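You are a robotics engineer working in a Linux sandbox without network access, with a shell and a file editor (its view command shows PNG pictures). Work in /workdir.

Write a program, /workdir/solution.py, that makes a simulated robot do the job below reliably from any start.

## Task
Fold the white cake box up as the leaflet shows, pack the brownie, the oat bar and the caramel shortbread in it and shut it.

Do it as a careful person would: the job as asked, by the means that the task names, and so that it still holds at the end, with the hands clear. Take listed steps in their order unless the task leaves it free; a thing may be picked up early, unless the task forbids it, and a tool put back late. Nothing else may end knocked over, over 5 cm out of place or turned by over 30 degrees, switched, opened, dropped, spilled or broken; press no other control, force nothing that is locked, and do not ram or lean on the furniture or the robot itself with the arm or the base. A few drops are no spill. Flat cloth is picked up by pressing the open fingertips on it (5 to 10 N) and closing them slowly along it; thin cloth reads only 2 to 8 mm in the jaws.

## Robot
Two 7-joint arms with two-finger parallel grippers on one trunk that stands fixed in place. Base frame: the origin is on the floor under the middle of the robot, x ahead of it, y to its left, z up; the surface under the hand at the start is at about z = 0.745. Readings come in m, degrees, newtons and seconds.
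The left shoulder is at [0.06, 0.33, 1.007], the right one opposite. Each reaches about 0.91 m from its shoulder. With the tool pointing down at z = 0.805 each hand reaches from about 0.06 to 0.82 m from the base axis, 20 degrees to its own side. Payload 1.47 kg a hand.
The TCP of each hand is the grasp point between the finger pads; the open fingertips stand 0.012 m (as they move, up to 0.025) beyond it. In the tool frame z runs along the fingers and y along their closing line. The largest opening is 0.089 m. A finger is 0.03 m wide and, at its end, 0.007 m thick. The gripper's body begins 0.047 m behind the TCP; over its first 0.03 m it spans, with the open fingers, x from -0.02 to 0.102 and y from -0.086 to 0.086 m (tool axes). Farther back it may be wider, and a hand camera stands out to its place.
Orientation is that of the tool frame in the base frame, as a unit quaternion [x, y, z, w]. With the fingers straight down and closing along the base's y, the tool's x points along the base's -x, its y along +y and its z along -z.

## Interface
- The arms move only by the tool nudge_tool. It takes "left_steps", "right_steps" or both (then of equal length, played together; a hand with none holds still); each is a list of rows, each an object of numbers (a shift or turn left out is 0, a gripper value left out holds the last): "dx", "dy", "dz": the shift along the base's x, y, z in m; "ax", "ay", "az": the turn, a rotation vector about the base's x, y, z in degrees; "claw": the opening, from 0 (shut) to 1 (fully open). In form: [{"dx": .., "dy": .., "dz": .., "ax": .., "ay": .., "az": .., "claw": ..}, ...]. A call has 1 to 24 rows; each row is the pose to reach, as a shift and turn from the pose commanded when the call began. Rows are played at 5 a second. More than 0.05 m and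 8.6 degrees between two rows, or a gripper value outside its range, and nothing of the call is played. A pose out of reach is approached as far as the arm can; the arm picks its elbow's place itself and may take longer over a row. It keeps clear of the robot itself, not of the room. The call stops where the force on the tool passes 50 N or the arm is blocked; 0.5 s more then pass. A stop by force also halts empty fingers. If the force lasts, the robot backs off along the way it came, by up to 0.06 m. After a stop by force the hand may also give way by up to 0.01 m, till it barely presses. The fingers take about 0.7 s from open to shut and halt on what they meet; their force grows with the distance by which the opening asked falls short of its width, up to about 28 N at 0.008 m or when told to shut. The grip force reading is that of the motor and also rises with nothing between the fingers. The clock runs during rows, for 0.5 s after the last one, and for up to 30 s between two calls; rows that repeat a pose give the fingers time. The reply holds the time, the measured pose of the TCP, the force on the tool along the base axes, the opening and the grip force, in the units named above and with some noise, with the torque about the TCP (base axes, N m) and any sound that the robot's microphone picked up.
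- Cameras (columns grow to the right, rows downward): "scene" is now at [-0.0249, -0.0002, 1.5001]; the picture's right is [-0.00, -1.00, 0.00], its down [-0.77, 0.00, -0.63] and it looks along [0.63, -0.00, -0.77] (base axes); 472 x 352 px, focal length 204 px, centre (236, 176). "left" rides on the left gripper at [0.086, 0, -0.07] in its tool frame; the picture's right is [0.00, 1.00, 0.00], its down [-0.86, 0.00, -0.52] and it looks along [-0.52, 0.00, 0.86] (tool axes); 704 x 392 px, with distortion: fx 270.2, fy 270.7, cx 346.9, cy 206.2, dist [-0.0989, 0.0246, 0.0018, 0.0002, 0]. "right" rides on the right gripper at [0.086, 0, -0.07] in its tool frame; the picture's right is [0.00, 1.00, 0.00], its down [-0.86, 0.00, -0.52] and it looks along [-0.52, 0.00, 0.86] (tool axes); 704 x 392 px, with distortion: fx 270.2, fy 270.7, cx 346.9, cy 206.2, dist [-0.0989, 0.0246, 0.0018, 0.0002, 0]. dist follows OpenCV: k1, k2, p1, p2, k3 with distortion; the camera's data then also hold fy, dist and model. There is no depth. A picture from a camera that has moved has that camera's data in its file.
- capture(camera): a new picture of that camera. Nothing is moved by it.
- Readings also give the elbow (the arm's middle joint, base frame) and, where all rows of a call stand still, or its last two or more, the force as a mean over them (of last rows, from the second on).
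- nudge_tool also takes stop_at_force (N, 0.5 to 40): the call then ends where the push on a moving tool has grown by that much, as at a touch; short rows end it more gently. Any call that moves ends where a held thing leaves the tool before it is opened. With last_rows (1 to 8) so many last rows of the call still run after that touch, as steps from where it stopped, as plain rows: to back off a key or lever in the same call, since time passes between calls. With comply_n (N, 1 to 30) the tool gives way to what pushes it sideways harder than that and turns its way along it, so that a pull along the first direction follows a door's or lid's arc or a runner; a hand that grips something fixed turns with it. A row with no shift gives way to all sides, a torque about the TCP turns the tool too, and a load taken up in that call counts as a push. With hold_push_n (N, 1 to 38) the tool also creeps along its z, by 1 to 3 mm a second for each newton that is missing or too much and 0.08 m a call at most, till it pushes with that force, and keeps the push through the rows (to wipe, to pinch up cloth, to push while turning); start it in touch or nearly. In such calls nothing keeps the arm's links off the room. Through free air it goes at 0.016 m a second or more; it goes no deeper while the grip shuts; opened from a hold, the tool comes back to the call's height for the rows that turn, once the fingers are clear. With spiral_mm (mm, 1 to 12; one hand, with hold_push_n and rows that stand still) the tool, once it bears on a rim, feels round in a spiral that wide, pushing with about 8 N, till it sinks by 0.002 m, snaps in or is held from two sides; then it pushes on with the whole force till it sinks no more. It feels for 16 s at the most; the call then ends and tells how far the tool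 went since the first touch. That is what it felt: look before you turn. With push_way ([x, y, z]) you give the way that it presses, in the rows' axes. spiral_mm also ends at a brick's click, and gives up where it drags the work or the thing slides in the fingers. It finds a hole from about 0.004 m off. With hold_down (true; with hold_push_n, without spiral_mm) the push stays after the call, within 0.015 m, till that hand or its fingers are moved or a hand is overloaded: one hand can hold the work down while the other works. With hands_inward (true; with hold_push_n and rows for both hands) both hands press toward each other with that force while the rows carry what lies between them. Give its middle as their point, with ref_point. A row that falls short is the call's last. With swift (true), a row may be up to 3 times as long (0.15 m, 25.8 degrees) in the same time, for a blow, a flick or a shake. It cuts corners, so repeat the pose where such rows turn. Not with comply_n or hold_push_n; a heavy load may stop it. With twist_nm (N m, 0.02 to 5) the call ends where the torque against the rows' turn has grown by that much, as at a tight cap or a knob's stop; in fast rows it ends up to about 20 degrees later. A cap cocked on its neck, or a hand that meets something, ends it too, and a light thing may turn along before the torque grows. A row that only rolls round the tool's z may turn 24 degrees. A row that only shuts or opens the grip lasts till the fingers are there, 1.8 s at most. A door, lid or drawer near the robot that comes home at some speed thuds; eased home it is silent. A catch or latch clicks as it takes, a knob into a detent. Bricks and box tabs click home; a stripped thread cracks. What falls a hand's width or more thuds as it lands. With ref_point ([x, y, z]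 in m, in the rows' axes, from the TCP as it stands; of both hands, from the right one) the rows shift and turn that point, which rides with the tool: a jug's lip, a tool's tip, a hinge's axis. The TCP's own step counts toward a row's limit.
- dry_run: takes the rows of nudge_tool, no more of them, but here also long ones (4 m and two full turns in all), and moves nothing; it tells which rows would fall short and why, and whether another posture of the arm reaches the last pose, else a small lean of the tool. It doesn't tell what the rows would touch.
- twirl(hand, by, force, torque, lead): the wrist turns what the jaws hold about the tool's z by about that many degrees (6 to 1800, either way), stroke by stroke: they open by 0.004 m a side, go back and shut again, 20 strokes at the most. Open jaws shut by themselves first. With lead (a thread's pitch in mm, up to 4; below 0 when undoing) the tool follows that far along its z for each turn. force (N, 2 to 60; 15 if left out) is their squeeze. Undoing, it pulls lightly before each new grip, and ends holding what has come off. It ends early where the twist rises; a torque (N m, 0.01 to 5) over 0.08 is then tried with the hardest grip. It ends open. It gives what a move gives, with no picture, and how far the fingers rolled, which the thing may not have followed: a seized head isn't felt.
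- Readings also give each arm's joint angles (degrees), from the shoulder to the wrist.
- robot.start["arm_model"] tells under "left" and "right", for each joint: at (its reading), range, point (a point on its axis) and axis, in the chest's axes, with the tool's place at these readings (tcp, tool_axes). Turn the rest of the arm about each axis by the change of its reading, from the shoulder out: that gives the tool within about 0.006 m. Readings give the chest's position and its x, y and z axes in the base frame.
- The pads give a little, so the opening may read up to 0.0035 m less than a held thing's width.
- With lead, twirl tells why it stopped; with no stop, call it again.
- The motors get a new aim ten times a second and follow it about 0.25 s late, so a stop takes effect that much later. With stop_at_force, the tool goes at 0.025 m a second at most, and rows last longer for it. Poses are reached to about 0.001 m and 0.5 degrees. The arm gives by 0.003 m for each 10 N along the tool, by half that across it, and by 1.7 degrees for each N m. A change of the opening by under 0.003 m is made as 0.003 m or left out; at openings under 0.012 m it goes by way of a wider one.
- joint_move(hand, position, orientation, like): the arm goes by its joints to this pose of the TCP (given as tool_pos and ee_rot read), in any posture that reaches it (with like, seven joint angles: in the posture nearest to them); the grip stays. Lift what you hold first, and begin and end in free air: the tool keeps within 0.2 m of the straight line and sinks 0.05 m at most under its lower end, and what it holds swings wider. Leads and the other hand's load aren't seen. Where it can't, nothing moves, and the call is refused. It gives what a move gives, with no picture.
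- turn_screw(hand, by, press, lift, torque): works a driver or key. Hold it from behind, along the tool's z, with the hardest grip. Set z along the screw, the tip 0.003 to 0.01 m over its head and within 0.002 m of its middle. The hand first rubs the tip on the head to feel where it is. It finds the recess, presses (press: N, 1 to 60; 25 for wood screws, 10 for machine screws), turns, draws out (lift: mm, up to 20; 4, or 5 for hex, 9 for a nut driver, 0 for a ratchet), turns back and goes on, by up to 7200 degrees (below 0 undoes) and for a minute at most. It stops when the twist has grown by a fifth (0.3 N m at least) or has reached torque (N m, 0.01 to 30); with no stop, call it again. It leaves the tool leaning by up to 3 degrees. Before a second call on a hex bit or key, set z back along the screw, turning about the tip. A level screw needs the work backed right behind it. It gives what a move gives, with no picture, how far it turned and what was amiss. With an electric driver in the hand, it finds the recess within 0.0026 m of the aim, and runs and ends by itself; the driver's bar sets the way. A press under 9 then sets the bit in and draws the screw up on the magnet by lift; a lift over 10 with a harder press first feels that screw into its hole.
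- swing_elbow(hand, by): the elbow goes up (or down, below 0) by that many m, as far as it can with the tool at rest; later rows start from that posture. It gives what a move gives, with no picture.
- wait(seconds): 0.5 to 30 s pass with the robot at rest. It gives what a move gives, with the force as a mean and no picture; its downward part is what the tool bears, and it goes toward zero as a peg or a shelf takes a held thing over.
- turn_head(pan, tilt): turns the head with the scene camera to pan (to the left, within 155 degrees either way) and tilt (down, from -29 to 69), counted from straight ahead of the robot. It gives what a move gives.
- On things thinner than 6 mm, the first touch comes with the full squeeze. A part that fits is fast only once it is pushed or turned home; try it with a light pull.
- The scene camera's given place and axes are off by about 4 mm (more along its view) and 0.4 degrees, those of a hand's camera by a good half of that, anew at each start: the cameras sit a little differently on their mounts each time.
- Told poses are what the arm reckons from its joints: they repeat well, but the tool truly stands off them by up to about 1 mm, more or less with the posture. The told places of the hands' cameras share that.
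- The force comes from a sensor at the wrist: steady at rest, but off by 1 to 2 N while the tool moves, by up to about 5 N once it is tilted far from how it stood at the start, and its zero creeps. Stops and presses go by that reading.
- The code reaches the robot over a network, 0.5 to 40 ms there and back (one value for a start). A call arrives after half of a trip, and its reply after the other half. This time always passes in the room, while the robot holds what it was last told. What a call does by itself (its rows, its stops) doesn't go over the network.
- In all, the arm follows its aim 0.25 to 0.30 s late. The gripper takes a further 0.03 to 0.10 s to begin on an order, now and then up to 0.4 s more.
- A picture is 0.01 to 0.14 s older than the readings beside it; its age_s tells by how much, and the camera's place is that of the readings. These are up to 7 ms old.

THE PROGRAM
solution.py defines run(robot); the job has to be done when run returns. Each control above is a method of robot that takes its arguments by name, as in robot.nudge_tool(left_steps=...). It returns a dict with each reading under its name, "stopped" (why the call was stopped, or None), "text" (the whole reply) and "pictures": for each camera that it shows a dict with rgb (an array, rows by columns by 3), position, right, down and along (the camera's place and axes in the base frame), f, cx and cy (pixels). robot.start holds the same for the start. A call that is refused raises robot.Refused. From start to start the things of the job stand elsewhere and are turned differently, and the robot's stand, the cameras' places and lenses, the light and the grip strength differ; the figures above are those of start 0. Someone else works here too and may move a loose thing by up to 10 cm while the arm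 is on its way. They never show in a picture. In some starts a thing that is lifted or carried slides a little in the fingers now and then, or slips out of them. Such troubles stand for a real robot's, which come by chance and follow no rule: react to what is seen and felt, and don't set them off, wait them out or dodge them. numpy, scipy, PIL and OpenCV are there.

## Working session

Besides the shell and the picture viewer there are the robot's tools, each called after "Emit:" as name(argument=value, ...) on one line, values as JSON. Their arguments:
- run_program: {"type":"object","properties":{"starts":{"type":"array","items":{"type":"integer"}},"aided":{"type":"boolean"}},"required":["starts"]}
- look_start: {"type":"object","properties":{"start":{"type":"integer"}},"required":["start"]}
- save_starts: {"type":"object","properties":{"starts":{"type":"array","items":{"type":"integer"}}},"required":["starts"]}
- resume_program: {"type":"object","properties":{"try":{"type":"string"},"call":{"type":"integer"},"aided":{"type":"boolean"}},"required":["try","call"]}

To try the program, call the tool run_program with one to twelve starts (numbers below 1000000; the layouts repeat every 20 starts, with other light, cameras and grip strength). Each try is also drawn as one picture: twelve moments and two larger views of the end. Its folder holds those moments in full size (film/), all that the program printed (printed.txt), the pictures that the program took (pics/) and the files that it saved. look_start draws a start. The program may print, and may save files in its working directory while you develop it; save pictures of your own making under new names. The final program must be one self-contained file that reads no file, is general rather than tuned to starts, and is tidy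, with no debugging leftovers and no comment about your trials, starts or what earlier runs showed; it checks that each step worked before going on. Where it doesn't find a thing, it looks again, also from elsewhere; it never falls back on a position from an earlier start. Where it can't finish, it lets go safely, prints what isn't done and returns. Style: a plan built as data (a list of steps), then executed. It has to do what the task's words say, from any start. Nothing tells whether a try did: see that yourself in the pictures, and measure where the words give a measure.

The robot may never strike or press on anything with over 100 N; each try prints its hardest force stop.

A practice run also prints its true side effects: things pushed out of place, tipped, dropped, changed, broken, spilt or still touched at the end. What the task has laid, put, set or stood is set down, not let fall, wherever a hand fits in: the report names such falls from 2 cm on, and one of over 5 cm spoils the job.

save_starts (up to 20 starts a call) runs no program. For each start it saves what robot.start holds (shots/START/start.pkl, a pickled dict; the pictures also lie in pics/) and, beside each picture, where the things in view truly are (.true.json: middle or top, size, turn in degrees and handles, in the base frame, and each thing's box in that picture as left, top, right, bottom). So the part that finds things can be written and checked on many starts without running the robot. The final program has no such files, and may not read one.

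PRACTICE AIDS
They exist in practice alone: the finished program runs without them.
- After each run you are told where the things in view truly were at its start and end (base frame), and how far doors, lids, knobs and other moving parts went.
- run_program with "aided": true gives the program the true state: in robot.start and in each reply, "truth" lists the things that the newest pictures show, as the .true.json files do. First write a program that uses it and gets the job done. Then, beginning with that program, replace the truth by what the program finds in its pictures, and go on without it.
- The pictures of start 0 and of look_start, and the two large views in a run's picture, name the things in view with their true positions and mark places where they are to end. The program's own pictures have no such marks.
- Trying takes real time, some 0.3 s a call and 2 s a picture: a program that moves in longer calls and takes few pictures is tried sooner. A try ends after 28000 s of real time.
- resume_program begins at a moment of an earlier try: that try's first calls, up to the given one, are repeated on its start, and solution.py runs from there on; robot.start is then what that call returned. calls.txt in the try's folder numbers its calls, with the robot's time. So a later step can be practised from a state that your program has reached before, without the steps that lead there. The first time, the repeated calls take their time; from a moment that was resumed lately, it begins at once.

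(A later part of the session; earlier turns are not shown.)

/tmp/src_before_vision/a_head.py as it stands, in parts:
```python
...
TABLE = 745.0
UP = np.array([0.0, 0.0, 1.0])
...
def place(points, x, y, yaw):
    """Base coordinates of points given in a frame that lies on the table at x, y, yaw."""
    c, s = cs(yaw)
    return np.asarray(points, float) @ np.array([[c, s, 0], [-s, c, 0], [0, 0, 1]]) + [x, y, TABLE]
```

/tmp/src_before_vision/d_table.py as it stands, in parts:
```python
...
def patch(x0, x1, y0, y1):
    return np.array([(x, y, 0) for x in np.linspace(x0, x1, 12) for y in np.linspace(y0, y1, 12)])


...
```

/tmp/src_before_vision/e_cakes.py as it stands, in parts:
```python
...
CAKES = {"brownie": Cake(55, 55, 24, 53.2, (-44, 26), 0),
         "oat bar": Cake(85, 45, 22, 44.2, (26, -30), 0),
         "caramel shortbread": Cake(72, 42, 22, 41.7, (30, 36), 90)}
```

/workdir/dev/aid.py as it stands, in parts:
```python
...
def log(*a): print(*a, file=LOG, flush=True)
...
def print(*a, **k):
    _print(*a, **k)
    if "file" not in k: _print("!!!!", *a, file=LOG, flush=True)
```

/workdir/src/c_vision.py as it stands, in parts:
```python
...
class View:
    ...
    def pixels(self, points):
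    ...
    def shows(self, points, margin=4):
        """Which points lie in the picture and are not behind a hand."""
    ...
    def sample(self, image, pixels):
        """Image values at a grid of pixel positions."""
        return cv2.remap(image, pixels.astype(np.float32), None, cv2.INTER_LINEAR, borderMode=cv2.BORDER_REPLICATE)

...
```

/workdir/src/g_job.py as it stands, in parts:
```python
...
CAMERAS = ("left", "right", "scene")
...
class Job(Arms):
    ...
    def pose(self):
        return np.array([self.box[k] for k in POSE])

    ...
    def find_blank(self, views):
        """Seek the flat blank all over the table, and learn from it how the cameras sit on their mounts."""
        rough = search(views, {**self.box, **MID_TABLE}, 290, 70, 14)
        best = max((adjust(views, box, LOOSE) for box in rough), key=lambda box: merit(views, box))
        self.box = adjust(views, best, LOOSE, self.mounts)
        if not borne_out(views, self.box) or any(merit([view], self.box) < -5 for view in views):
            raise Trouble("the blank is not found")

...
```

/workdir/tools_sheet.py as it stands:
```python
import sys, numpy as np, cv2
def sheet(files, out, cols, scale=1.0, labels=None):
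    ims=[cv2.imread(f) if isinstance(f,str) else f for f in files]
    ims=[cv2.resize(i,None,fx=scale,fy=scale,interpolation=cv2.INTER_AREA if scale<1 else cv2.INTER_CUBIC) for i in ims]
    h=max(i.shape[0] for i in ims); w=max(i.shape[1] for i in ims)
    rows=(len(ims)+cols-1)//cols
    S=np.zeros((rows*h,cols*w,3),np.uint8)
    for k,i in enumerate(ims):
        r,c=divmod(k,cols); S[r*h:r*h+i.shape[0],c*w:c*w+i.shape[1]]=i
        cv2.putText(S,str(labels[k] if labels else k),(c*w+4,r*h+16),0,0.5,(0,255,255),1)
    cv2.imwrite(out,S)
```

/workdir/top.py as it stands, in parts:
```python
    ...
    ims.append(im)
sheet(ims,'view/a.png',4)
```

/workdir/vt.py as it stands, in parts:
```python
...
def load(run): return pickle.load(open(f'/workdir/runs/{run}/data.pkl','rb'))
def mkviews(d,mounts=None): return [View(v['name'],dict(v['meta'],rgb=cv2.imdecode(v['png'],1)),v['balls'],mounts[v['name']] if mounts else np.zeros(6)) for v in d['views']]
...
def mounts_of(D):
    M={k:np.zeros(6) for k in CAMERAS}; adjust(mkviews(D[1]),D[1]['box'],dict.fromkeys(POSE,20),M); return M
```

Emit:
run_program(starts=[26,30,34,35,36,21,22,24], aided=true)

```text
start 26: the program ran to its end; ended at 38 s after 31 calls; force stops 0; side effects: none; picture: runs/063_start26/film.png
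truly, at the start (base frame, m): white cake box middle [0.463, 0.082, 0.746], turned 8.0 degrees; brownie middle [0.655, -0.241, 0.765], turned -70.0 degrees; white cake box inside top [0.463, 0.084, 0.748], turned 8.0 degrees; oat bar middle [0.742, -0.217, 0.764], turned -77.0 degrees; caramel shortbread middle [0.828, -0.193, 0.764], turned -72.0 degrees; white cake box back wall middle [0.447, 0.198, 0.746], turned to -0.0 degrees (shut 90.0, open 0.0); white cake box left side middle [0.352, 0.067, 0.746], turned to 0.0 degrees (shut 90.0, open 0.0); white cake box right side middle [0.574, 0.098, 0.746], turned to 0.0 degrees (shut 90.0, open 0.0); white cake box front wall middle [0.479, -0.034, 0.746], turned to -0.0 degrees (shut 90.0, open 0.0); white cake box left back ear middle [0.336, 0.182, 0.746], turned to 0.0 degrees (shut 90.0, open 0.0); white cake box right back ear middle [0.558, 0.213, 0.746], turned to 0.0 degrees (shut 90.0, open 0.0); white cake box wall top middle [0.483, -0.063, 0.746], turned to -0.0 degrees (shut 90.0, open 0.0); white cake box left front ear middle [0.368, -0.05, 0.746], turned to -0.0 degrees (shut 90.0, open 0.0); white cake box right front ear middle [0.59, -0.019, 0.746], turned to -0.0 degrees (shut 90.0, open 0.0); white cake box inner wall middle [0.487, -0.091, 0.746], turned to 0.0 degrees (shut 90.0, open 0.0); white cake box lid middle [0.431, 0.309, 0.746], turned to 0.0 degrees (shut 90.0, open 0.0)
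truly, at the end (base frame, m): white cake box middle [0.463, 0.082, 0.746], turned 8.0 degrees; brownie middle [0.655, -0.241, 0.765], turned -70.0 degrees; white cake box inside top [0.463, 0.084, 0.748], turned 8.0 degrees; oat bar middle [0.742, -0.217, 0.764], turned -77.0 degrees; caramel shortbread middle [0.828, -0.193, 0.764], turned -72.0 degrees; serving slate middle [0.742, -0.217, 0.749], turned -74.0 degrees; white cake box lid flap middle [0.416, 0.416, 0.746], turned to 0.0 degrees (shut 90.0, open 0.0); white cake box right front ear middle [0.59, -0.019, 0.746], turned to -0.0 degrees (shut 90.0, open 0.0); white cake box lid middle [0.431, 0.309, 0.746], turned to 0.0 degrees (shut 90.0, open 0.0); white cake box inner wall middle [0.487, -0.091, 0.746], turned to 0.0 degrees (shut 90.0, open 0.0); white cake box left lid wing middle [0.33, 0.298, 0.746], turned to 0.0 degrees (shut 90.0, open 0.0); white cake box right lid wing middle [0.532, 0.327, 0.746], turned to 0.0 degrees (shut 90.0, open 0.0); white cake box wall top middle [0.483, -0.063, 0.746], turned to -0.0 degrees (shut 90.0, open 0.0); white cake box front wall middle [0.479, -0.034, 0.746], turned to -0.0 degrees (shut 90.0, open 0.0); white cake box back wall middle [0.447, 0.198, 0.746], turned to -0.0 degrees (shut 90.0, open 0.0); white cake box left back ear middle [0.336, 0.182, 0.746], turned to 0.0 degrees (shut 90.0, open 0.0)
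truly, parts that move: white cake box back wall turns from 90 (shut) to 0 (open) degrees: -0 at the start, -0 to -0 on the way, -0 at the end; white cake box left side turns from 90 (shut) to 0 (open) degrees: 0 at the start, 0 to 0 on the way, 0 at the end; white cake box right side turns from 90 (shut) to 0 (open) degrees: 0 at the start, 0 to 0 on the way, 0 at the end; white cake box front wall turns from 90 (shut) to 0 (open) degrees: -0 at the start, -0 to -0 on the way, -0 at the end; white cake box left back ear turns from 90 (shut) to 0 (open) degrees: 0 at the start, 0 to 0 on the way, 0 at the end; white cake box right back ear turns from 90 (shut) to 0 (open) degrees: 0 at the start, 0 to 0 on the way, 0 at the end; white cake box wall top turns from 90 (shut) to 0 (open) degrees: -0 at the start, -0 to -0 on the way, -0 at the end; white cake box left front ear turns from 90 (shut) to 0 (open) degrees: -0 at the start, -0 to -0 on the way, -0 at the end
END None

start 30: the program ran to its end; ended at 40 s after 38 calls; force stops 0; side effects: none; picture: runs/063_start30/film.png
truly, at the start (base frame, m): white cake box middle [0.496, -0.081, 0.746], turned 4.0 degrees; brownie middle [0.831, -0.34, 0.765], turned 86.0 degrees; white cake box inside top [0.495, -0.079, 0.748], turned 4.0 degrees; oat bar middle [0.742, -0.327, 0.764], turned 79.0 degrees; caramel shortbread middle [0.653, -0.314, 0.764], turned 84.0 degrees; white cake box back wall middle [0.488, 0.036, 0.746], turned to -0.0 degrees (shut 90.0, open 0.0); white cake box left back ear middle [0.376, 0.028, 0.746], turned to 0.0 degrees (shut 90.0, open 0.0); white cake box left side middle [0.384, -0.089, 0.746], turned to 0.0 degrees (shut 90.0, open 0.0); white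 cake box lid middle [0.48, 0.148, 0.746], turned to 0.0 degrees (shut 90.0, open 0.0); white cake box right back ear middle [0.599, 0.043, 0.746], turned to 0.0 degrees (shut 90.0, open 0.0); white cake box left lid wing middle [0.378, 0.144, 0.746], turned to 0.0 degrees (shut 90.0, open 0.0); white cake box right side middle [0.607, -0.073, 0.746], turned to 0.0 degrees (shut 90.0, open 0.0); white cake box right lid wing middle [0.581, 0.158, 0.746], turned to 0.0 degrees (shut 90.0, open 0.0); white cake box front wall middle [0.504, -0.198, 0.746], turned to -0.0 degrees (shut 90.0, open 0.0); white cake box left front ear middle [0.392, -0.206, 0.746], turned to -0.0 degrees (shut 90.0, open 0.0); white cake box lid flap middle [0.473, 0.255, 0.746], turned to 0.0 degrees (shut 90.0, open 0.0)
truly, at the end (base frame, m): white cake box middle [0.496, -0.081, 0.746], turned 4.0 degrees; brownie middle [0.831, -0.34, 0.765], turned 86.0 degrees; white cake box inside top [0.495, -0.079, 0.748], turned 4.0 degrees; oat bar middle [0.742, -0.327, 0.764], turned 79.0 degrees; caramel shortbread middle [0.653, -0.314, 0.764], turned 84.0 degrees; serving slate middle [0.742, -0.327, 0.749], turned 82.0 degrees; white cake box right front ear middle [0.615, -0.191, 0.746], turned to -0.0 degrees (shut 90.0, open 0.0); white cake box inner wall middle [0.507, -0.255, 0.746], turned to 0.0 degrees (shut 90.0, open 0.0); white cake box wall top middle [0.506, -0.227, 0.746], turned to -0.0 degrees (shut 90.0, open 0.0); white cake box front wall middle [0.504, -0.198, 0.746], turned to -0.0 degrees (shut 90.0, open 0.0); white cake box right side middle [0.607, -0.073, 0.746], turned to 0.0 degrees (shut 90.0, open 0.0); white cake box lid flap middle [0.473, 0.255,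 0.746], turned to 0.0 degrees (shut 90.0, open 0.0); white cake box lid middle [0.48, 0.148, 0.746], turned to 0.0 degrees (shut 90.0, open 0.0); white cake box left front ear middle [0.392, -0.206, 0.746], turned to -0.0 degrees (shut 90.0, open 0.0); white cake box left lid wing middle [0.378, 0.144, 0.746], turned to 0.0 degrees (shut 90.0, open 0.0); white cake box right lid wing middle [0.581, 0.158, 0.746], turned to 0.0 degrees (shut 90.0, open 0.0)
truly, parts that move: white cake box back wall turns from 90 (shut) to 0 (open) degrees: -0 at the start, -0 to -0 on the way, -0 at the end; white cake box left back ear turns from 90 (shut) to 0 (open) degrees: 0 at the start, 0 to 0 on the way, 0 at the end; white cake box left side turns from 90 (shut) to 0 (open) degrees: 0 at the start, 0 to 0 on the way, 0 at the end; white cake box lid turns from 90 (shut) to 0 (open) degrees: 0 at the start, 0 to 0 on the way, 0 at the end; white cake box right back ear turns from 90 (shut) to 0 (open) degrees: 0 at the start, 0 to 0 on the way, 0 at the end; white cake box left lid wing turns from 90 (shut) to 0 (open) degrees: 0 at the start, 0 to 0 on the way, 0 at the end; white cake box right side turns from 90 (shut) to 0 (open) degrees: 0 at the start, 0 to 0 on the way, 0 at the end; white cake box right lid wing turns from 90 (shut) to 0 (open) degrees: 0 at the start, 0 to 0 on the way, 0 at the end
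END None

start 34: the program ran to its end; ended at 46 s after 38 calls; force stops 0; side effects: none; picture: runs/063_start34/film.png
truly, at the start (base frame, m): white cake box middle [0.442, 0.145, 0.746], turned 1.0 degrees; brownie middle [0.635, -0.179, 0.765], turned -31.0 degrees; white cake box inside top [0.442, 0.147, 0.748], turned 1.0 degrees; oat bar middle [0.687, -0.105, 0.764], turned -38.0 degrees; caramel shortbread middle [0.738, -0.031, 0.764], turned -33.0 degrees; white cake box inner wall middle [0.447, -0.029, 0.746], turned to 0.0 degrees (shut 90.0, open 0.0); white cake box wall top middle [0.446, -0.001, 0.746], turned to -0.0 degrees (shut 90.0, open 0.0); white cake box back wall middle [0.439, 0.262, 0.746], turned to -0.0 degrees (shut 90.0, open 0.0); white cake box front wall middle [0.445, 0.028, 0.746], turned to -0.0 degrees (shut 90.0, open 0.0); white cake box left side middle [0.33, 0.142, 0.746], turned to -0.0 degrees (shut 90.0, open 0.0); white cake box right side middle [0.554, 0.148, 0.746], turned to 0.0 degrees (shut 90.0, open 0.0); white cake box left back ear middle [0.327, 0.259, 0.746], turned to 0.0 degrees (shut 90.0, open 0.0); white cake box left front ear middle [0.333, 0.025, 0.746], turned to -0.0 degrees (shut 90.0, open 0.0); white cake box right back ear middle [0.551, 0.265, 0.746], turned to 0.0 degrees (shut 90.0, open 0.0); white cake box right front ear middle [0.557, 0.031, 0.746], turned to -0.0 degrees (shut 90.0, open 0.0); serving slate middle [0.687, -0.105, 0.749], turned -35.0 degrees
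truly, at the end (base frame, m): white cake box middle [0.442, 0.145, 0.746], turned 1.0 degrees; brownie middle [0.635, -0.179, 0.765], turned -31.0 degrees; white cake box inside top [0.442, 0.147, 0.748], turned 1.0 degrees; oat bar middle [0.687, -0.105, 0.764], turned -38.0 degrees; caramel shortbread middle [0.738, -0.031, 0.764], turned -33.0 degrees; serving slate middle [0.687, -0.105, 0.749], turned -35.0 degrees; white cake box right front ear middle [0.557, 0.031, 0.746], turned to -0.0 degrees (shut 90.0, open 0.0); white cake box lid flap middle [0.434, 0.482, 0.746], turned to 0.0 degrees (shut 90.0, open 0.0); white cake box right side middle [0.554, 0.148, 0.746], turned to 0.0 degrees (shut 90.0, open 0.0); white cake box lid middle [0.436, 0.374, 0.746], turned to 0.0 degrees (shut 90.0, open 0.0); white cake box inner wall middle [0.447, -0.029, 0.746], turned to 0.0 degrees (shut 90.0, open 0.0); white cake box wall top middle [0.446, -0.001, 0.746], turned to -0.0 degrees (shut 90.0, open 0.0); white cake box right lid wing middle [0.538, 0.38, 0.746], turned to 0.0 degrees (shut 90.0, open 0.0); white cake box left lid wing middle [0.334, 0.375, 0.746], turned to 0.0 degrees (shut 90.0, open 0.0); white cake box front wall middle [0.445, 0.028, 0.746], turned to -0.0 degrees (shut 90.0, open 0.0); white cake box back wall middle [0.439, 0.262, 0.746], turned to -0.0 degrees (shut 90.0, open 0.0)
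truly, parts that move: white cake box inner wall turns from 90 (shut) to 0 (open) degrees: 0 at the start, 0 to 0 on the way, 0 at the end; white cake box wall top turns from 90 (shut) to 0 (open) degrees: -0 at the start, -0 to -0 on the way, -0 at the end; white cake box back wall turns from 90 (shut) to 0 (open) degrees: -0 at the start, -0 to -0 on the way, -0 at the end; white cake box front wall turns from 90 (shut) to 0 (open) degrees: -0 at the start, -0 to -0 on the way, -0 at the end; white cake box left side turns from 90 (shut) to 0 (open) degrees: -0 at the start, -0 to -0 on the way, -0 at the end; white cake box right side turns from 90 (shut) to 0 (open) degrees: 0 at the start, 0 to 0 on the way, 0 at the end; white cake box left back ear turns from 90 (shut) to 0 (open) degrees: 0 at the start, 0 to 0 on the way, 0 at the end; white cake box left front ear turns from 90 (shut) to 0 (open) degrees: -0 at the start, -0 to -0 on the way, -0 at the end
END None

start 35: the program ran to its end; ended at 41 s after 38 calls; force stops 0; side effects: none; picture: runs/063_start35/film.png
truly, at the start (base frame, m): white cake box middle [0.495, 0.09, 0.746], turned -15.0 degrees; brownie middle [0.773, -0.32, 0.765], turned 43.0 degrees; white cake box inside top [0.496, 0.092, 0.748], turned -15.0 degrees; oat bar middle [0.716, -0.251, 0.764], turned 36.0 degrees; caramel shortbread middle [0.659, -0.181, 0.764], turned 41.0 degrees; white cake box left side middle [0.387, 0.12, 0.746], turned to 0.0 degrees (shut 90.0, open 0.0); white cake box back wall middle [0.526, 0.203, 0.746], turned to -0.0 degrees (shut 90.0, open 0.0); white cake box left back ear middle [0.418, 0.232, 0.746], turned to 0.0 degrees (shut 90.0, open 0.0); white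 cake box front wall middle [0.464, -0.023, 0.746], turned to -0.0 degrees (shut 90.0, open 0.0); white cake box left front ear middle [0.356, 0.006, 0.746], turned to -0.0 degrees (shut 90.0, open 0.0); white cake box wall top middle [0.456, -0.051, 0.746], turned to -0.0 degrees (shut 90.0, open 0.0); white cake box right side middle [0.603, 0.06, 0.746], turned to 0.0 degrees (shut 90.0, open 0.0); white cake box inner wall middle [0.449, -0.078, 0.746], turned to 0.0 degrees (shut 90.0, open 0.0); white cake box right back ear middle [0.634, 0.173, 0.746], turned to 0.0 degrees (shut 90.0, open 0.0); white cake box right front ear middle [0.572, -0.053, 0.746], turned to -0.0 degrees (shut 90.0, open 0.0); white cake box lid middle [0.556, 0.311, 0.746], turned to 0.0 degrees (shut 90.0, open 0.0)
truly, at the end (base frame, m): white cake box middle [0.495, 0.09, 0.746], turned -15.0 degrees; brownie middle [0.773, -0.32, 0.765], turned 43.0 degrees; white cake box inside top [0.496, 0.092, 0.748], turned -15.0 degrees; oat bar middle [0.716, -0.251, 0.764], turned 36.0 degrees; caramel shortbread middle [0.659, -0.181, 0.764], turned 41.0 degrees; serving slate middle [0.716, -0.251, 0.749], turned 39.0 degrees; white cake box right front ear middle [0.572, -0.053, 0.746], turned to -0.0 degrees (shut 90.0, open 0.0); white cake box inner wall middle [0.449, -0.078, 0.746], turned to 0.0 degrees (shut 90.0, open 0.0); white cake box wall top middle [0.456, -0.051, 0.746], turned to -0.0 degrees (shut 90.0, open 0.0); white cake box right side middle [0.603, 0.06, 0.746], turned to 0.0 degrees (shut 90.0, open 0.0); white cake box lid flap middle [0.585, 0.415, 0.746], turned to 0.0 degrees (shut 90.0, open 0.0); white cake box front wall middle [0.464, -0.023, 0.746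], turned to -0.0 degrees (shut 90.0, open 0.0); white cake box lid middle [0.556, 0.311, 0.746], turned to 0.0 degrees (shut 90.0, open 0.0); white cake box left lid wing middle [0.459, 0.341, 0.746], turned to 0.0 degrees (shut 90.0, open 0.0); white cake box right lid wing middle [0.655, 0.287, 0.746], turned to 0.0 degrees (shut 90.0, open 0.0); white cake box back wall middle [0.526, 0.203, 0.746], turned to -0.0 degrees (shut 90.0, open 0.0)
truly, parts that move: white cake box left side turns from 90 (shut) to 0 (open) degrees: 0 at the start, 0 to 0 on the way, 0 at the end; white cake box back wall turns from 90 (shut) to 0 (open) degrees: -0 at the start, -0 to -0 on the way, -0 at the end; white cake box left back ear turns from 90 (shut) to 0 (open) degrees: 0 at the start, 0 to 0 on the way, 0 at the end; white cake box front wall turns from 90 (shut) to 0 (open) degrees: -0 at the start, -0 to -0 on the way, -0 at the end; white cake box left front ear turns from 90 (shut) to 0 (open) degrees: -0 at the start, -0 to -0 on the way, -0 at the end; white cake box wall top turns from 90 (shut) to 0 (open) degrees: -0 at the start, -0 to -0 on the way, -0 at the end; white cake box right side turns from 90 (shut) to 0 (open) degrees: 0 at the start, 0 to 0 on the way, 0 at the end; white cake box inner wall turns from 90 (shut) to 0 (open) degrees: 0 at the start, 0 to 0 on the way, 0 at the end
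END None

start 36: the program ran to its end; ended at 43 s after 38 calls; force stops 0; side effects: none; picture: runs/063_start36/film.png
truly, at the start (base frame, m): white cake box middle [0.509, 0.02, 0.746], turned 9.0 degrees; brownie middle [0.789, -0.193, 0.765], turned 158.0 degrees; white cake box inside top [0.509, 0.022, 0.748], turned 9.0 degrees; oat bar middle [0.749, -0.273, 0.764], turned 151.0 degrees; caramel shortbread middle [0.709, -0.354, 0.764], turned 156.0 degrees; white cake box left front ear middle [0.418, -0.114, 0.746], turned to -0.0 degrees (shut 90.0, open 0.0); white cake box left back ear middle [0.379, 0.117, 0.746], turned to 0.0 degrees (shut 90.0, open 0.0); white cake box inner wall middle [0.537, -0.152, 0.746], turned to -0.0 degrees (shut 90.0, open 0.0); white cake box left side middle [0.398, 0.002, 0.746], turned to -0.0 degrees (shut 90.0, open 0.0); white cake box wall top middle [0.533, -0.124, 0.746], turned to -0.0 degrees (shut 90.0, open 0.0); white cake box front wall middle [0.528, -0.095, 0.746], turned to -0.0 degrees (shut 90.0, open 0.0); white cake box back wall middle [0.49, 0.136, 0.746], turned to -0.0 degrees (shut 90.0, open 0.0); white cake box left lid wing middle [0.37, 0.233, 0.746], turned to 0.0 degrees (shut 90.0, open 0.0); white cake box lid middle [0.471, 0.247, 0.746], turned to 0.0 degrees (shut 90.0, open 0.0); white cake box right back ear middle [0.6, 0.154, 0.746], turned to 0.0 degrees (shut 90.0, open 0.0); white cake box right front ear middle [0.639, -0.077, 0.746], turned to -0.0 degrees (shut 90.0, open 0.0)
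truly, at the end (base frame, m): white cake box middle [0.509, 0.02, 0.746], turned 9.0 degrees; brownie middle [0.789, -0.193, 0.765], turned 158.0 degrees; white cake box inside top [0.509, 0.022, 0.748], turned 9.0 degrees; oat bar middle [0.749, -0.273, 0.764], turned 151.0 degrees; caramel shortbread middle [0.709, -0.354, 0.764], turned 156.0 degrees; serving slate middle [0.749, -0.273, 0.749], turned 154.0 degrees; white cake box lid flap middle [0.454, 0.353, 0.746], turned to 0.0 degrees (shut 90.0, open 0.0); white cake box inner wall middle [0.537, -0.152, 0.746], turned to -0.0 degrees (shut 90.0, open 0.0); white cake box lid middle [0.471, 0.247, 0.746], turned to 0.0 degrees (shut 90.0, open 0.0); white cake box right front ear middle [0.639, -0.077, 0.746], turned to -0.0 degrees (shut 90.0, open 0.0); white cake box wall top middle [0.533, -0.124, 0.746], turned to -0.0 degrees (shut 90.0, open 0.0); white cake box left lid wing middle [0.37, 0.233, 0.746], turned to 0.0 degrees (shut 90.0, open 0.0); white cake box right lid wing middle [0.571, 0.267, 0.746], turned to 0.0 degrees (shut 90.0, open 0.0); white cake box front wall middle [0.528, -0.095, 0.746], turned to -0.0 degrees (shut 90.0, open 0.0); white cake box back wall middle [0.49, 0.136, 0.746], turned to -0.0 degrees (shut 90.0, open 0.0); caramel syrup bottle middle [0.75, -0.56, 0.577], turned -82.0 degrees
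truly, parts that move: white cake box left front ear turns from 90 (shut) to 0 (open) degrees: -0 at the start, -0 to -0 on the way, -0 at the end; white cake box left back ear turns from 90 (shut) to 0 (open) degrees: 0 at the start, 0 to 0 on the way, 0 at the end; white cake box inner wall turns from 90 (shut) to 0 (open) degrees: -0 at the start, -0 to -0 on the way, -0 at the end; white cake box left side turns from 90 (shut) to 0 (open) degrees: -0 at the start, -0 to -0 on the way, -0 at the end; white cake box wall top turns from 90 (shut) to 0 (open) degrees: -0 at the start, -0 to -0 on the way, -0 at the end; white cake box front wall turns from 90 (shut) to 0 (open) degrees: -0 at the start, -0 to -0 on the way, -0 at the end; white cake box back wall turns from 90 (shut) to 0 (open) degrees: -0 at the start, -0 to -0 on the way, -0 at the end; white cake box left lid wing turns from 90 (shut) to 0 (open) degrees: 0 at the start, 0 to 0 on the way, 0 at the end
END None

start 21: the program ran to its end; ended at 33 s after 23 calls; force stops 0; side effects: none; picture: runs/063_start21/film.png
truly, at the start (base frame, m): white cake box middle [0.571, 0.164, 0.746], turned -14.0 degrees; brownie middle [0.643, -0.114, 0.765], turned 159.0 degrees; white cake box inside top [0.572, 0.166, 0.748], turned -14.0 degrees; oat bar middle [0.605, -0.196, 0.764], turned 152.0 degrees; caramel shortbread middle [0.567, -0.278, 0.764], turned 157.0 degrees; serving slate middle [0.605, -0.196, 0.749], turned 155.0 degrees; white cake box left front ear middle [0.434, 0.078, 0.746], turned to -0.0 degrees (shut 90.0, open 0.0); white cake box left side middle [0.463, 0.192, 0.746], turned to 0.0 degrees (shut 90.0, open 0.0); white cake box front wall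 middle [0.542, 0.051, 0.746], turned to -0.0 degrees (shut 90.0, open 0.0); white cake box wall top middle [0.535, 0.023, 0.746], turned to -0.0 degrees (shut 90.0, open 0.0); white cake box inner wall middle [0.528, -0.005, 0.746], turned to 0.0 degrees (shut 90.0, open 0.0); white cake box left back ear middle [0.492, 0.305, 0.746], turned to 0.0 degrees (shut 90.0, open 0.0); white cake box back wall middle [0.601, 0.278, 0.746], turned to -0.0 degrees (shut 90.0, open 0.0); white cake box right front ear middle [0.651, 0.023, 0.746], turned to -0.0 degrees (shut 90.0, open 0.0); white cake box right side middle [0.68, 0.136, 0.746], turned to 0.0 degrees (shut 90.0, open 0.0); white cake box right back ear middle [0.709, 0.25, 0.746], turned to 0.0 degrees (shut 90.0, open 0.0)
truly, at the end (base frame, m): white cake box middle [0.571, 0.164, 0.746], turned -14.0 degrees; brownie middle [0.643, -0.114, 0.765], turned 159.0 degrees; white cake box inside top [0.572, 0.166, 0.748], turned -14.0 degrees; oat bar middle [0.605, -0.196, 0.764], turned 152.0 degrees; caramel shortbread middle [0.567, -0.278, 0.764], turned 157.0 degrees; white cake box lid flap middle [0.655, 0.49, 0.746], turned to 0.0 degrees (shut 90.0, open 0.0); white cake box lid middle [0.628, 0.386, 0.746], turned to 0.0 degrees (shut 90.0, open 0.0); white cake box left lid wing middle [0.531, 0.415, 0.746], turned to 0.0 degrees (shut 90.0, open 0.0); white cake box right lid wing middle [0.728, 0.364, 0.746], turned to 0.0 degrees (shut 90.0, open 0.0); white cake box wall top middle [0.535, 0.023, 0.746], turned to -0.0 degrees (shut 90.0, open 0.0); white cake box front wall middle [0.542, 0.051, 0.746], turned to -0.0 degrees (shut 90.0, open 0.0); white cake box inner wall middle [0.528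, -0.005, 0.746], turned to 0.0 degrees (shut 90.0, open 0.0); white cake box right front ear middle [0.651, 0.023, 0.746], turned to -0.0 degrees (shut 90.0, open 0.0); white cake box left front ear middle [0.434, 0.078, 0.746], turned to -0.0 degrees (shut 90.0, open 0.0); white cake box back wall middle [0.601, 0.278, 0.746], turned to -0.0 degrees (shut 90.0, open 0.0); white cake box right side middle [0.68, 0.136, 0.746], turned to 0.0 degrees (shut 90.0, open 0.0)
truly, parts that move: white cake box left front ear turns from 90 (shut) to 0 (open) degrees: -0 at the start, -0 to -0 on the way, -0 at the end; white cake box left side turns from 90 (shut) to 0 (open) degrees: 0 at the start, 0 to 0 on the way, 0 at the end; white cake box front wall turns from 90 (shut) to 0 (open) degrees: -0 at the start, -0 to -0 on the way, -0 at the end; white cake box wall top turns from 90 (shut) to 0 (open) degrees: -0 at the start, -0 to -0 on the way, -0 at the end; white cake box inner wall turns from 90 (shut) to 0 (open) degrees: 0 at the start, 0 to 0 on the way, 0 at the end; white cake box left back ear turns from 90 (shut) to 0 (open) degrees: 0 at the start, 0 to 0 on the way, 0 at the end; white cake box back wall turns from 90 (shut) to 0 (open) degrees: -0 at the start, -0 to -0 on the way, -0 at the end; white cake box right front ear turns from 90 (shut) to 0 (open) degrees: -0 at the start, -0 to -0 on the way, -0 at the end
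tour: a pose is out of reach
tour: a pose is out of reach
tour: a pose is out of reach
FAILED 1 tour

start 22: the program ran to its end; ended at 44 s after 38 calls; force stops 0; side effects: none; picture: runs/063_start22/film.png
truly, at the start (base frame, m): white cake box middle [0.518, 0.152, 0.746], turned -1.0 degrees; brownie middle [0.614, -0.191, 0.765], turned 131.0 degrees; white cake box inside top [0.518, 0.153, 0.748], turned -1.0 degrees; oat bar middle [0.542, -0.245, 0.764], turned 124.0 degrees; caramel shortbread middle [0.469, -0.298, 0.764], turned 129.0 degrees; white cake box left side middle [0.406, 0.154, 0.746], turned to 0.0 degrees (shut 90.0, open 0.0); white cake box left back ear middle [0.408, 0.271, 0.746], turned to 0.0 degrees (shut 90.0, open 0.0); serving slate middle [0.542, -0.245, 0.749], turned 127.0 degrees; white cake box back wall middle [0.52, 0.269, 0.746], turned to -0.0 degrees (shut 90.0, open 0.0); white cake box left front ear middle [0.403, 0.036, 0.746], turned to -0.0 degrees (shut 90.0, open 0.0); white cake box front wall middle [0.515, 0.034, 0.746], turned to -0.0 degrees (shut 90.0, open 0.0); white cake box inner wall middle [0.514, -0.023, 0.746], turned to 0.0 degrees (shut 90.0, open 0.0); white cake box wall top middle [0.515, 0.005, 0.746], turned to -0.0 degrees (shut 90.0, open 0.0); white cake box left lid wing middle [0.421, 0.386, 0.746], turned to 0.0 degrees (shut 90.0, open 0.0); white cake box right side middle [0.63, 0.149, 0.746], turned to 0.0 degrees (shut 90.0, open 0.0); white cake box lid middle [0.523, 0.381, 0.746], turned to 0.0 degrees (shut 90.0, open 0.0)
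truly, at the end (base frame, m): white cake box middle [0.518, 0.152, 0.746], turned -1.0 degrees; brownie middle [0.614, -0.191, 0.765], turned 131.0 degrees; white cake box inside top [0.518, 0.153, 0.748], turned -1.0 degrees; oat bar middle [0.542, -0.245, 0.764], turned 124.0 degrees; caramel shortbread middle [0.469, -0.298, 0.764], turned 129.0 degrees; serving slate middle [0.542, -0.245, 0.749], turned 127.0 degrees; white cake box lid flap middle [0.525, 0.488, 0.746], turned to 0.0 degrees (shut 90.0, open 0.0); white cake box lid middle [0.523, 0.381, 0.746], turned to 0.0 degrees (shut 90.0, open 0.0); white cake box inner wall middle [0.514, -0.023, 0.746], turned to 0.0 degrees (shut 90.0, open 0.0); white cake box left lid wing middle [0.421, 0.386, 0.746], turned to 0.0 degrees (shut 90.0, open 0.0); white cake box right lid wing middle [0.625, 0.382, 0.746], turned to 0.0 degrees (shut 90.0, open 0.0); white cake box wall top middle [0.515, 0.005, 0.746], turned to -0.0 degrees (shut 90.0, open 0.0); white cake box back wall middle [0.52, 0.269, 0.746], turned to -0.0 degrees (shut 90.0, open 0.0); white cake box front wall middle [0.515, 0.034, 0.746], turned to -0.0 degrees (shut 90.0, open 0.0); white cake box left front ear middle [0.403, 0.036, 0.746], turned to -0.0 degrees (shut 90.0, open 0.0); white cake box left back ear middle [0.408, 0.271, 0.746], turned to 0.0 degrees (shut 90.0, open 0.0)
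truly, parts that move: white cake box left side turns from 90 (shut) to 0 (open) degrees: 0 at the start, 0 to 0 on the way, 0 at the end; white cake box left back ear turns from 90 (shut) to 0 (open) degrees: 0 at the start, 0 to 0 on the way, 0 at the end; white cake box back wall turns from 90 (shut) to 0 (open) degrees: -0 at the start, -0 to -0 on the way, -0 at the end; white cake box left front ear turns from 90 (shut) to 0 (open) degrees: -0 at the start, -0 to -0 on the way, -0 at the end; white cake box front wall turns from 90 (shut) to 0 (open) degrees: -0 at the start, -0 to -0 on the way, -0 at the end; white cake box inner wall turns from 90 (shut) to 0 (open) degrees: 0 at the start, 0 to 0 on the way, 0 at the end; white cake box wall top turns from 90 (shut) to 0 (open) degrees: -0 at the start, -0 to -0 on the way, -0 at the end; white cake box left lid wing turns from 90 (shut) to 0 (open) degrees: 0 at the start, 0 to 0 on the way, 0 at the end
END None

start 24: the program ran to its end; ended at 39 s after 38 calls; force stops 0; side effects: none; picture: runs/063_start24/film.png
truly, at the start (base frame, m): white cake box middle [0.561, 0.169, 0.746], turned 14.0 degrees; brownie middle [0.553, -0.327, 0.765], turned -3.0 degrees; white cake box inside top [0.56, 0.171, 0.748], turned 14.0 degrees; oat bar middle [0.565, -0.238, 0.764], turned -10.0 degrees; caramel shortbread middle [0.577, -0.149, 0.764], turned -5.0 degrees; white cake box left side middle [0.452, 0.142, 0.746], turned to 0.0 degrees (shut 90.0, open 0.0); serving slate middle [0.565, -0.238, 0.749], turned -7.0 degrees; white cake box left back ear middle [0.424, 0.256, 0.746], turned to 0.0 degrees (shut 90.0, open 0.0); white cake box left front ear middle [0.481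, 0.028, 0.746], turned to -0.0 degrees (shut 90.0, open 0.0); white cake box back wall middle [0.532, 0.283, 0.746], turned to -0.0 degrees (shut 90.0, open 0.0); white cake box front wall middle [0.589, 0.056, 0.746], turned to -0.0 degrees (shut 90.0, open 0.0); white cake box left lid wing middle [0.406, 0.37, 0.746], turned to 0.0 degrees (shut 90.0, open 0.0); white cake box wall top middle [0.596, 0.028, 0.746], turned to -0.0 degrees (shut 90.0, open 0.0); white cake box inner wall middle [0.603, 0.0, 0.746], turned to 0.0 degrees (shut 90.0, open 0.0); white cake box lid middle [0.505, 0.392, 0.746], turned to 0.0 degrees (shut 90.0, open 0.0)
truly, at the end (base frame, m): white cake box middle [0.561, 0.169, 0.746], turned 14.0 degrees; brownie middle [0.553, -0.327, 0.765], turned -3.0 degrees; white cake box inside top [0.56, 0.171, 0.748], turned 14.0 degrees; oat bar middle [0.565, -0.238, 0.764], turned -10.0 degrees; caramel shortbread middle [0.577, -0.149, 0.764], turned -5.0 degrees; serving slate middle [0.565, -0.238, 0.749], turned -7.0 degrees; white cake box inner wall middle [0.603, 0.0, 0.746], turned to 0.0 degrees (shut 90.0, open 0.0); white cake box wall top middle [0.596, 0.028, 0.746], turned to -0.0 degrees (shut 90.0, open 0.0); white cake box left front ear middle [0.481, 0.028, 0.746], turned to -0.0 degrees (shut 90.0, open 0.0); white cake box front wall middle [0.589, 0.056, 0.746], turned to -0.0 degrees (shut 90.0, open 0.0); white cake box lid flap middle [0.479, 0.496, 0.746], turned to 0.0 degrees (shut 90.0, open 0.0); white cake box right front ear middle [0.698, 0.083, 0.746], turned to -0.0 degrees (shut 90.0, open 0.0); white cake box lid middle [0.505, 0.392, 0.746], turned to 0.0 degrees (shut 90.0, open 0.0); white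 cake box left lid wing middle [0.406, 0.37, 0.746], turned to 0.0 degrees (shut 90.0, open 0.0); white cake box right lid wing middle [0.603, 0.42, 0.746], turned to 0.0 degrees (shut 90.0, open 0.0); white cake box left side middle [0.452, 0.142, 0.746], turned to 0.0 degrees (shut 90.0, open 0.0)
truly, parts that move: white cake box left side turns from 90 (shut) to 0 (open) degrees: 0 at the start, 0 to 0 on the way, 0 at the end; white cake box left back ear turns from 90 (shut) to 0 (open) degrees: 0 at the start, 0 to 0 on the way, 0 at the end; white cake box left front ear turns from 90 (shut) to 0 (open) degrees: -0 at the start, -0 to -0 on the way, -0 at the end; white cake box back wall turns from 90 (shut) to 0 (open) degrees: -0 at the start, -0 to -0 on the way, -0 at the end; white cake box front wall turns from 90 (shut) to 0 (open) degrees: -0 at the start, -0 to -0 on the way, -0 at the end; white cake box left lid wing turns from 90 (shut) to 0 (open) degrees: 0 at the start, 0 to 0 on the way, 0 at the end; white cake box wall top turns from 90 (shut) to 0 (open) degrees: -0 at the start, -0 to -0 on the way, -0 at the end; white cake box inner wall turns from 90 (shut) to 0 (open) degrees: 0 at the start, 0 to 0 on the way, 0 at the end
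END None
```

```bash
cd /workdir && grep -h -E "blank \[|^brownie|^oat|^caramel" runs/063_*/log.txt | cut -c1-150 | sed 's/np.float[0-9]*//g' | awk 'NR<=60' | grep -v "^  .*blank.*\(.*,.*,.*,.*,.*,.*\)XX" | head -44; tail -8 runs/063_start21/log.txt | cut -c1-260
```

```text
   blank [571.6 163.9 -14.6] err [ 0.3 -0.2 -0.1] [(1.0), (0.45), (1.0), (0.69), (1.0)]
   blank [571.7 163.9 -14.5] err [ 0.3 -0.3 -0.1] [(1.0), (0.7), (1.0), (0.98), (1.0), (1.
   blank [518.5 151.8  -1.1] err [0.7 0.2 0. ] [(1.0), (1.0), (1.0), (1.0), (0.99)]
   blank [518.2 151.9  -1.1] err [0.4 0.4 0. ] [(1.0), (1.0), (1.0), (1.0), (0.99), (1.0),
brownie [ 614. -191.  753.  131.] ((401.0), 0)
oat bar [ 542. -245.  753.  124.] ((304.0), 0)
caramel shortbread [ 469. -298.  753.  129.] ((309.0), 0)
   blank [559.8 167.8  14. ] err [-1.2 -1.5 -0.1] [(1.0), (1.0), (1.0), (1.0), (0.99)]
   blank [560.2 168.1  14.1] err [-0.8 -1.2  0.1] [(1.0), (1.0), (1.0), (1.0), (0.99), (0.
brownie [ 553. -327.  753.   -3.] ((-3.0), 0)
oat bar [ 565. -238.  753.  -10.] ((-10.0), 0)
caramel shortbread [ 577. -149.  753.   -5.] ((-5.0), 0)
   blank [463.   81.3   8.1] err [-0.  -0.8  0. ] [(0.99), (1.0), (1.0), (1.0), (0.99)]
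   blank [462.7  80.9   8.1] err [-0.4 -1.1  0.1] [(0.99), (1.0), (1.0), (1.0), (0.99), (1
brownie [ 655. -241.  753.  -70.] ((20.0), 0)
oat bar [ 742. -217.  753.  -77.] ((-77.0), 0)
caramel shortbread [ 828. -193.  753.  -72.] None
   blank [494.7 -81.8   4. ] err [-1.  -0.9  0. ] [(1.0), (1.0), (1.0), (1.0), (0.99)]
   blank [494.9 -81.5   4. ] err [-0.8 -0.4  0. ] [(1.0), (1.0), (1.0), (1.0), (0.99), (1.
brownie [ 831. -340.  753.   86.] ((356.0), 16)
oat bar [ 742. -327.  753.   79.] ((79.0), 0)
caramel shortbread [ 653. -314.  753.   84.] ((84.0), 0)
   blank [442.2 145.9   1.3] err [-0.1  0.7 -0.1] [(1.0), (1.0), (1.0), (1.0), (0.99)]
   blank [442.2 145.5   1.4] err [-0.2  0.3 -0.1] [(1.0), (1.0), (1.0), (1.0), (0.99), (1.
brownie [ 635. -179.  753.  -31.] ((59.0), 0)
oat bar [ 687. -105.  753.  -38.] ((-38.0), 0)
caramel shortbread [738. -31. 753. -33.] ((-33.0), 22)
   blank [494.7  89.1 -15.3] err [-0.3 -0.7  0.2] [(1.0), (0.99), (1.0), (1.0), (0.99)]
   blank [494.6  89.4 -15.3] err [-0.4 -0.4  0.1] [(1.0), (0.99), (1.0), (1.0), (0.99), (1
brownie [ 773. -320.  753.   43.] ((43.0), 8)
oat bar [ 716. -251.  753.   36.] ((36.0), 0)
caramel shortbread [ 659. -181.  753.   41.] ((41.0), 0)
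   blank [508.5  21.1   9.4] err [-0.5  0.7 -0.1] [(1.0), (1.0), (1.0), (1.0), (1.0)]
   blank [508.8  20.8   9.4] err [-0.2  0.5 -0. ] [(1.0), (1.0), (1.0), (1.0), (1.0), (0.9
brownie [ 789. -193.  753.  158.] ((338.0), 16)
oat bar [ 749. -273.  753.  151.] ((331.0), 0)
caramel shortbread [ 709. -354.  753.  156.] ((336.0), 0)
  15 30s R [   0.4 -132.3  288.3] F[-0.3 -0.1  0.2] w0.0/23 j7=51  |[-1  0  1] t0
   look  [572.2 163.1 -14.3] err [ 0.8 -1.1  0.1] 1.00 0.3s
  19 31s L [ -0.8 316.1 244.1] F[ 0.4 -0.1  0.3] w0.0/23 j7=-29  |[-1  1  1] t0 left hand out of reach, approached as far as the arm can: row 1 (row 1: the arm is stretched; short by 0.015 m and 2.0 degrees)
!!!! tour: a pose is out of reach
   look  [572.3 162.9 -14.3] err [ 1.  -1.3  0.1] 1.00 0.3s
  23 33s L [ -1.4 317.3 245.3] F[ 0.2 -0.   0.3] w0.0/22 j7=-29  |[-2  1  1] t0 left hand out of reach, approached as far as the arm can: row 1 (row 1: the arm is stretched; short by 0.014 m and 1.0 degrees)
!!!! tour: a pose is out of reach
!!!! FAILED 1 tour
```

```bash
cd /workdir && sed -i 's/if not borne_out(views, self.box) or any(merit(\[view\], self.box) < -5 for view in views):/if not (borne_out(views, self.box) and borne_out(views[-2:], self.box)):/' src/g_job.py && cat > ck.py <<'E'
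from vt import *
RUNS=['063_start%d'%s for s in (22,24,26,30,34,35,36)]+['061_start0','061_start17','061_start8']
def white_of(D,M):
    W={}
    P=place(patch(-70,70,-80,300)+UP*3,*pose(D[1]['box']))
    for c in CAMERAS:
        W[c]=np.median(np.concatenate([v.sample(v.rgb,v.pixels(P)[None])[0][v.shows(P)] for v in mkviews(D[1],M) if v.name==c]),0)
    return W
def cases():
    for r in RUNS:
        D=load(r); M=mounts_of(D); W=white_of(D,M)
        for i,d in enumerate(D):
            if d['kind']=='cakes': yield r,i,d,mkviews(d,M),W
E
cat > t2.py <<'E'
from ck import *
import matplotlib; matplotlib.use('Agg'); import matplotlib.pyplot as plt
S={}
for r,i,d,V,W in cases():
    if i==2 or i==38: print(r,{k:v.round() for k,v in W.items()})
    v=V[0]
    def add(k,P):
        P=P[v.shows(P)]
        if len(P):
            rgb=cv2.GaussianBlur(v.rgb,(0,0),1.0); c=(v.sample(rgb,v.pixels(P)[None])[0]+3)/(W[v.name]+3); S.setdefault(k,[]).append(np.c_[np.log(c[:,0]/c[:,1]),np.log(c[:,2]/c[:,1]),np.log(c[:,1])])
    for n,c in d['cakes'].items():
        if n not in d['views'][0]['truth']: continue
        K=CAKES[n]; add(n,place(patch(-K.length/2+5,K.length/2-5,-K.width/2+5,K.width/2-5)+UP*(c[2]-TABLE+K.height),c[0],c[1],c[3]))
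    t=d['views'][0]['truth'].get('serving slate')
    if t and d['args'][0]=='all':
        x,y=np.array(t['centre'][:2])*1000
        for s in (-1,1):
            add('slate',place(patch(s*54,s*57,-130,130)+UP*8,x,y,t['yaw'])); add('wood',place(patch(s*80,s*120,-130,130),x,y,t['yaw']))
f,A=plt.subplots(1,2,figsize=(14,7))
for k,c in S.items():
    c=np.concatenate(c); c=c[np.random.permutation(len(c))[:2500]]; A[0].plot(c[:,0],c[:,1],'.',ms=2,label=k); A[1].plot(c[:,0],c[:,2],'.',ms=2); print(k,np.percentile(c,[5,50,95],0).T.round(2).tolist())
A[0].legend(markerscale=6); A[0].grid(); A[1].grid(); plt.tight_layout(); plt.savefig('view/a.png',dpi=80)
E
python3 t2.py
```

```text
Traceback (most recent call last):
  File "/workdir/t2.py", line 2, in <module>
    import matplotlib; matplotlib.use('Agg'); import matplotlib.pyplot as plt
    ^^^^^^^^^^^^^^^^^
ModuleNotFoundError: No module named 'matplotlib'
```

```bash
cd /workdir && python3 - <<'E'
s=open('t2.py').read()
s=s.replace("import matplotlib; matplotlib.use('Agg'); import matplotlib.pyplot as plt\n","")
s=s[:s.index("f,A=plt")]+'''im=np.full((500,1100,3),255,np.uint8); C={'brownie':(0,0,0),'oat bar':(0,140,255),'caramel shortbread':(0,0,220),'slate':(255,100,0),'wood':(0,170,0)}
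for g in np.arange(-.25,1,.25):
    for o in (0,550): cv2.line(im,(int(o+150+g*400),0),(int(o+150+g*400),500),(200,200,200) if g else (90,90,90))
for g in np.arange(-1.25,.3,.25): cv2.line(im,(0,int(100-g*280)),(540,int(100-g*280)),(200,200,200) if g else (90,90,90))
for g in np.arange(-2.5,.3,.5): cv2.line(im,(550,int(50-g*160)),(1100,int(50-g*160)),(200,200,200) if g else (90,90,90))
for k,c in S.items():
    c=np.concatenate(c); c=c[np.random.permutation(len(c))[:3000]]; print(k,np.percentile(c,[5,50,95],0).T.round(2).tolist())
    for u,v,l in c: cv2.circle(im,(int(150+u*400),int(100-v*280)),1,C[k],-1); cv2.circle(im,(int(700+u*400),int(50-l*160)),1,C[k],-1)
cv2.imwrite('view/a.png',im)
'''
open('t2.py','w').write(s)
E
python3 t2.py
```

```text
063_start22 {'left': array([151., 146., 143.], dtype=float32), 'right': array([157., 151., 147.], dtype=float32), 'scene': array([159., 156., 156.], dtype=float32)}
063_start24 {'left': array([156., 151., 148.], dtype=float32), 'right': array([166., 160., 158.], dtype=float32), 'scene': array([154., 148., 145.], dtype=float32)}
063_start26 {'left': array([135., 148., 152.], dtype=float32), 'right': array([142., 135., 128.], dtype=float32), 'scene': array([204., 182., 171.], dtype=float32)}
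063_start30 {'left': array([175., 167., 151.], dtype=float32), 'right': array([150., 142., 132.], dtype=float32), 'scene': array([167., 169., 165.], dtype=float32)}
063_start34 {'left': array([172., 167., 157.], dtype=float32), 'right': array([172., 159., 144.], dtype=float32), 'scene': array([187., 175., 162.], dtype=float32)}
063_start35 {'left': array([170., 162., 158.], dtype=float32), 'right': array([208., 197., 191.], dtype=float32), 'scene': array([180., 177., 176.], dtype=float32)}
063_start36 {'left': array([189., 187., 179.], dtype=float32), 'right': array([185., 174., 159.], dtype=float32), 'scene': array([185., 180., 168.], dtype=float32)}
061_start17 {'left': array([179., 160., 150.], dtype=float32), 'right': array([124., 115., 110.], dtype=float32), 'scene': array([168., 162., 157.], dtype=float32)}
brownie [[0.05, 0.14, 0.22], [-0.07, -0.02, 0.04], [-1.93, -1.31, -0.69]]
oat bar [[0.24, 0.36, 0.44], [-0.7, -0.51, -0.24], [-1.11, -0.59, -0.27]]
caramel shortbread [[0.13, 0.31, 0.42], [-0.24, -0.13, -0.0], [-1.61, -0.98, -0.4]]
slate [[-0.04, -0.03, -0.0], [0.04, 0.06, 0.08], [-1.27, -0.8, -0.58]]
wood [[0.17, 0.2, 0.25], [-0.32, -0.25, -0.19], [-0.88, -0.49, -0.29]]
```

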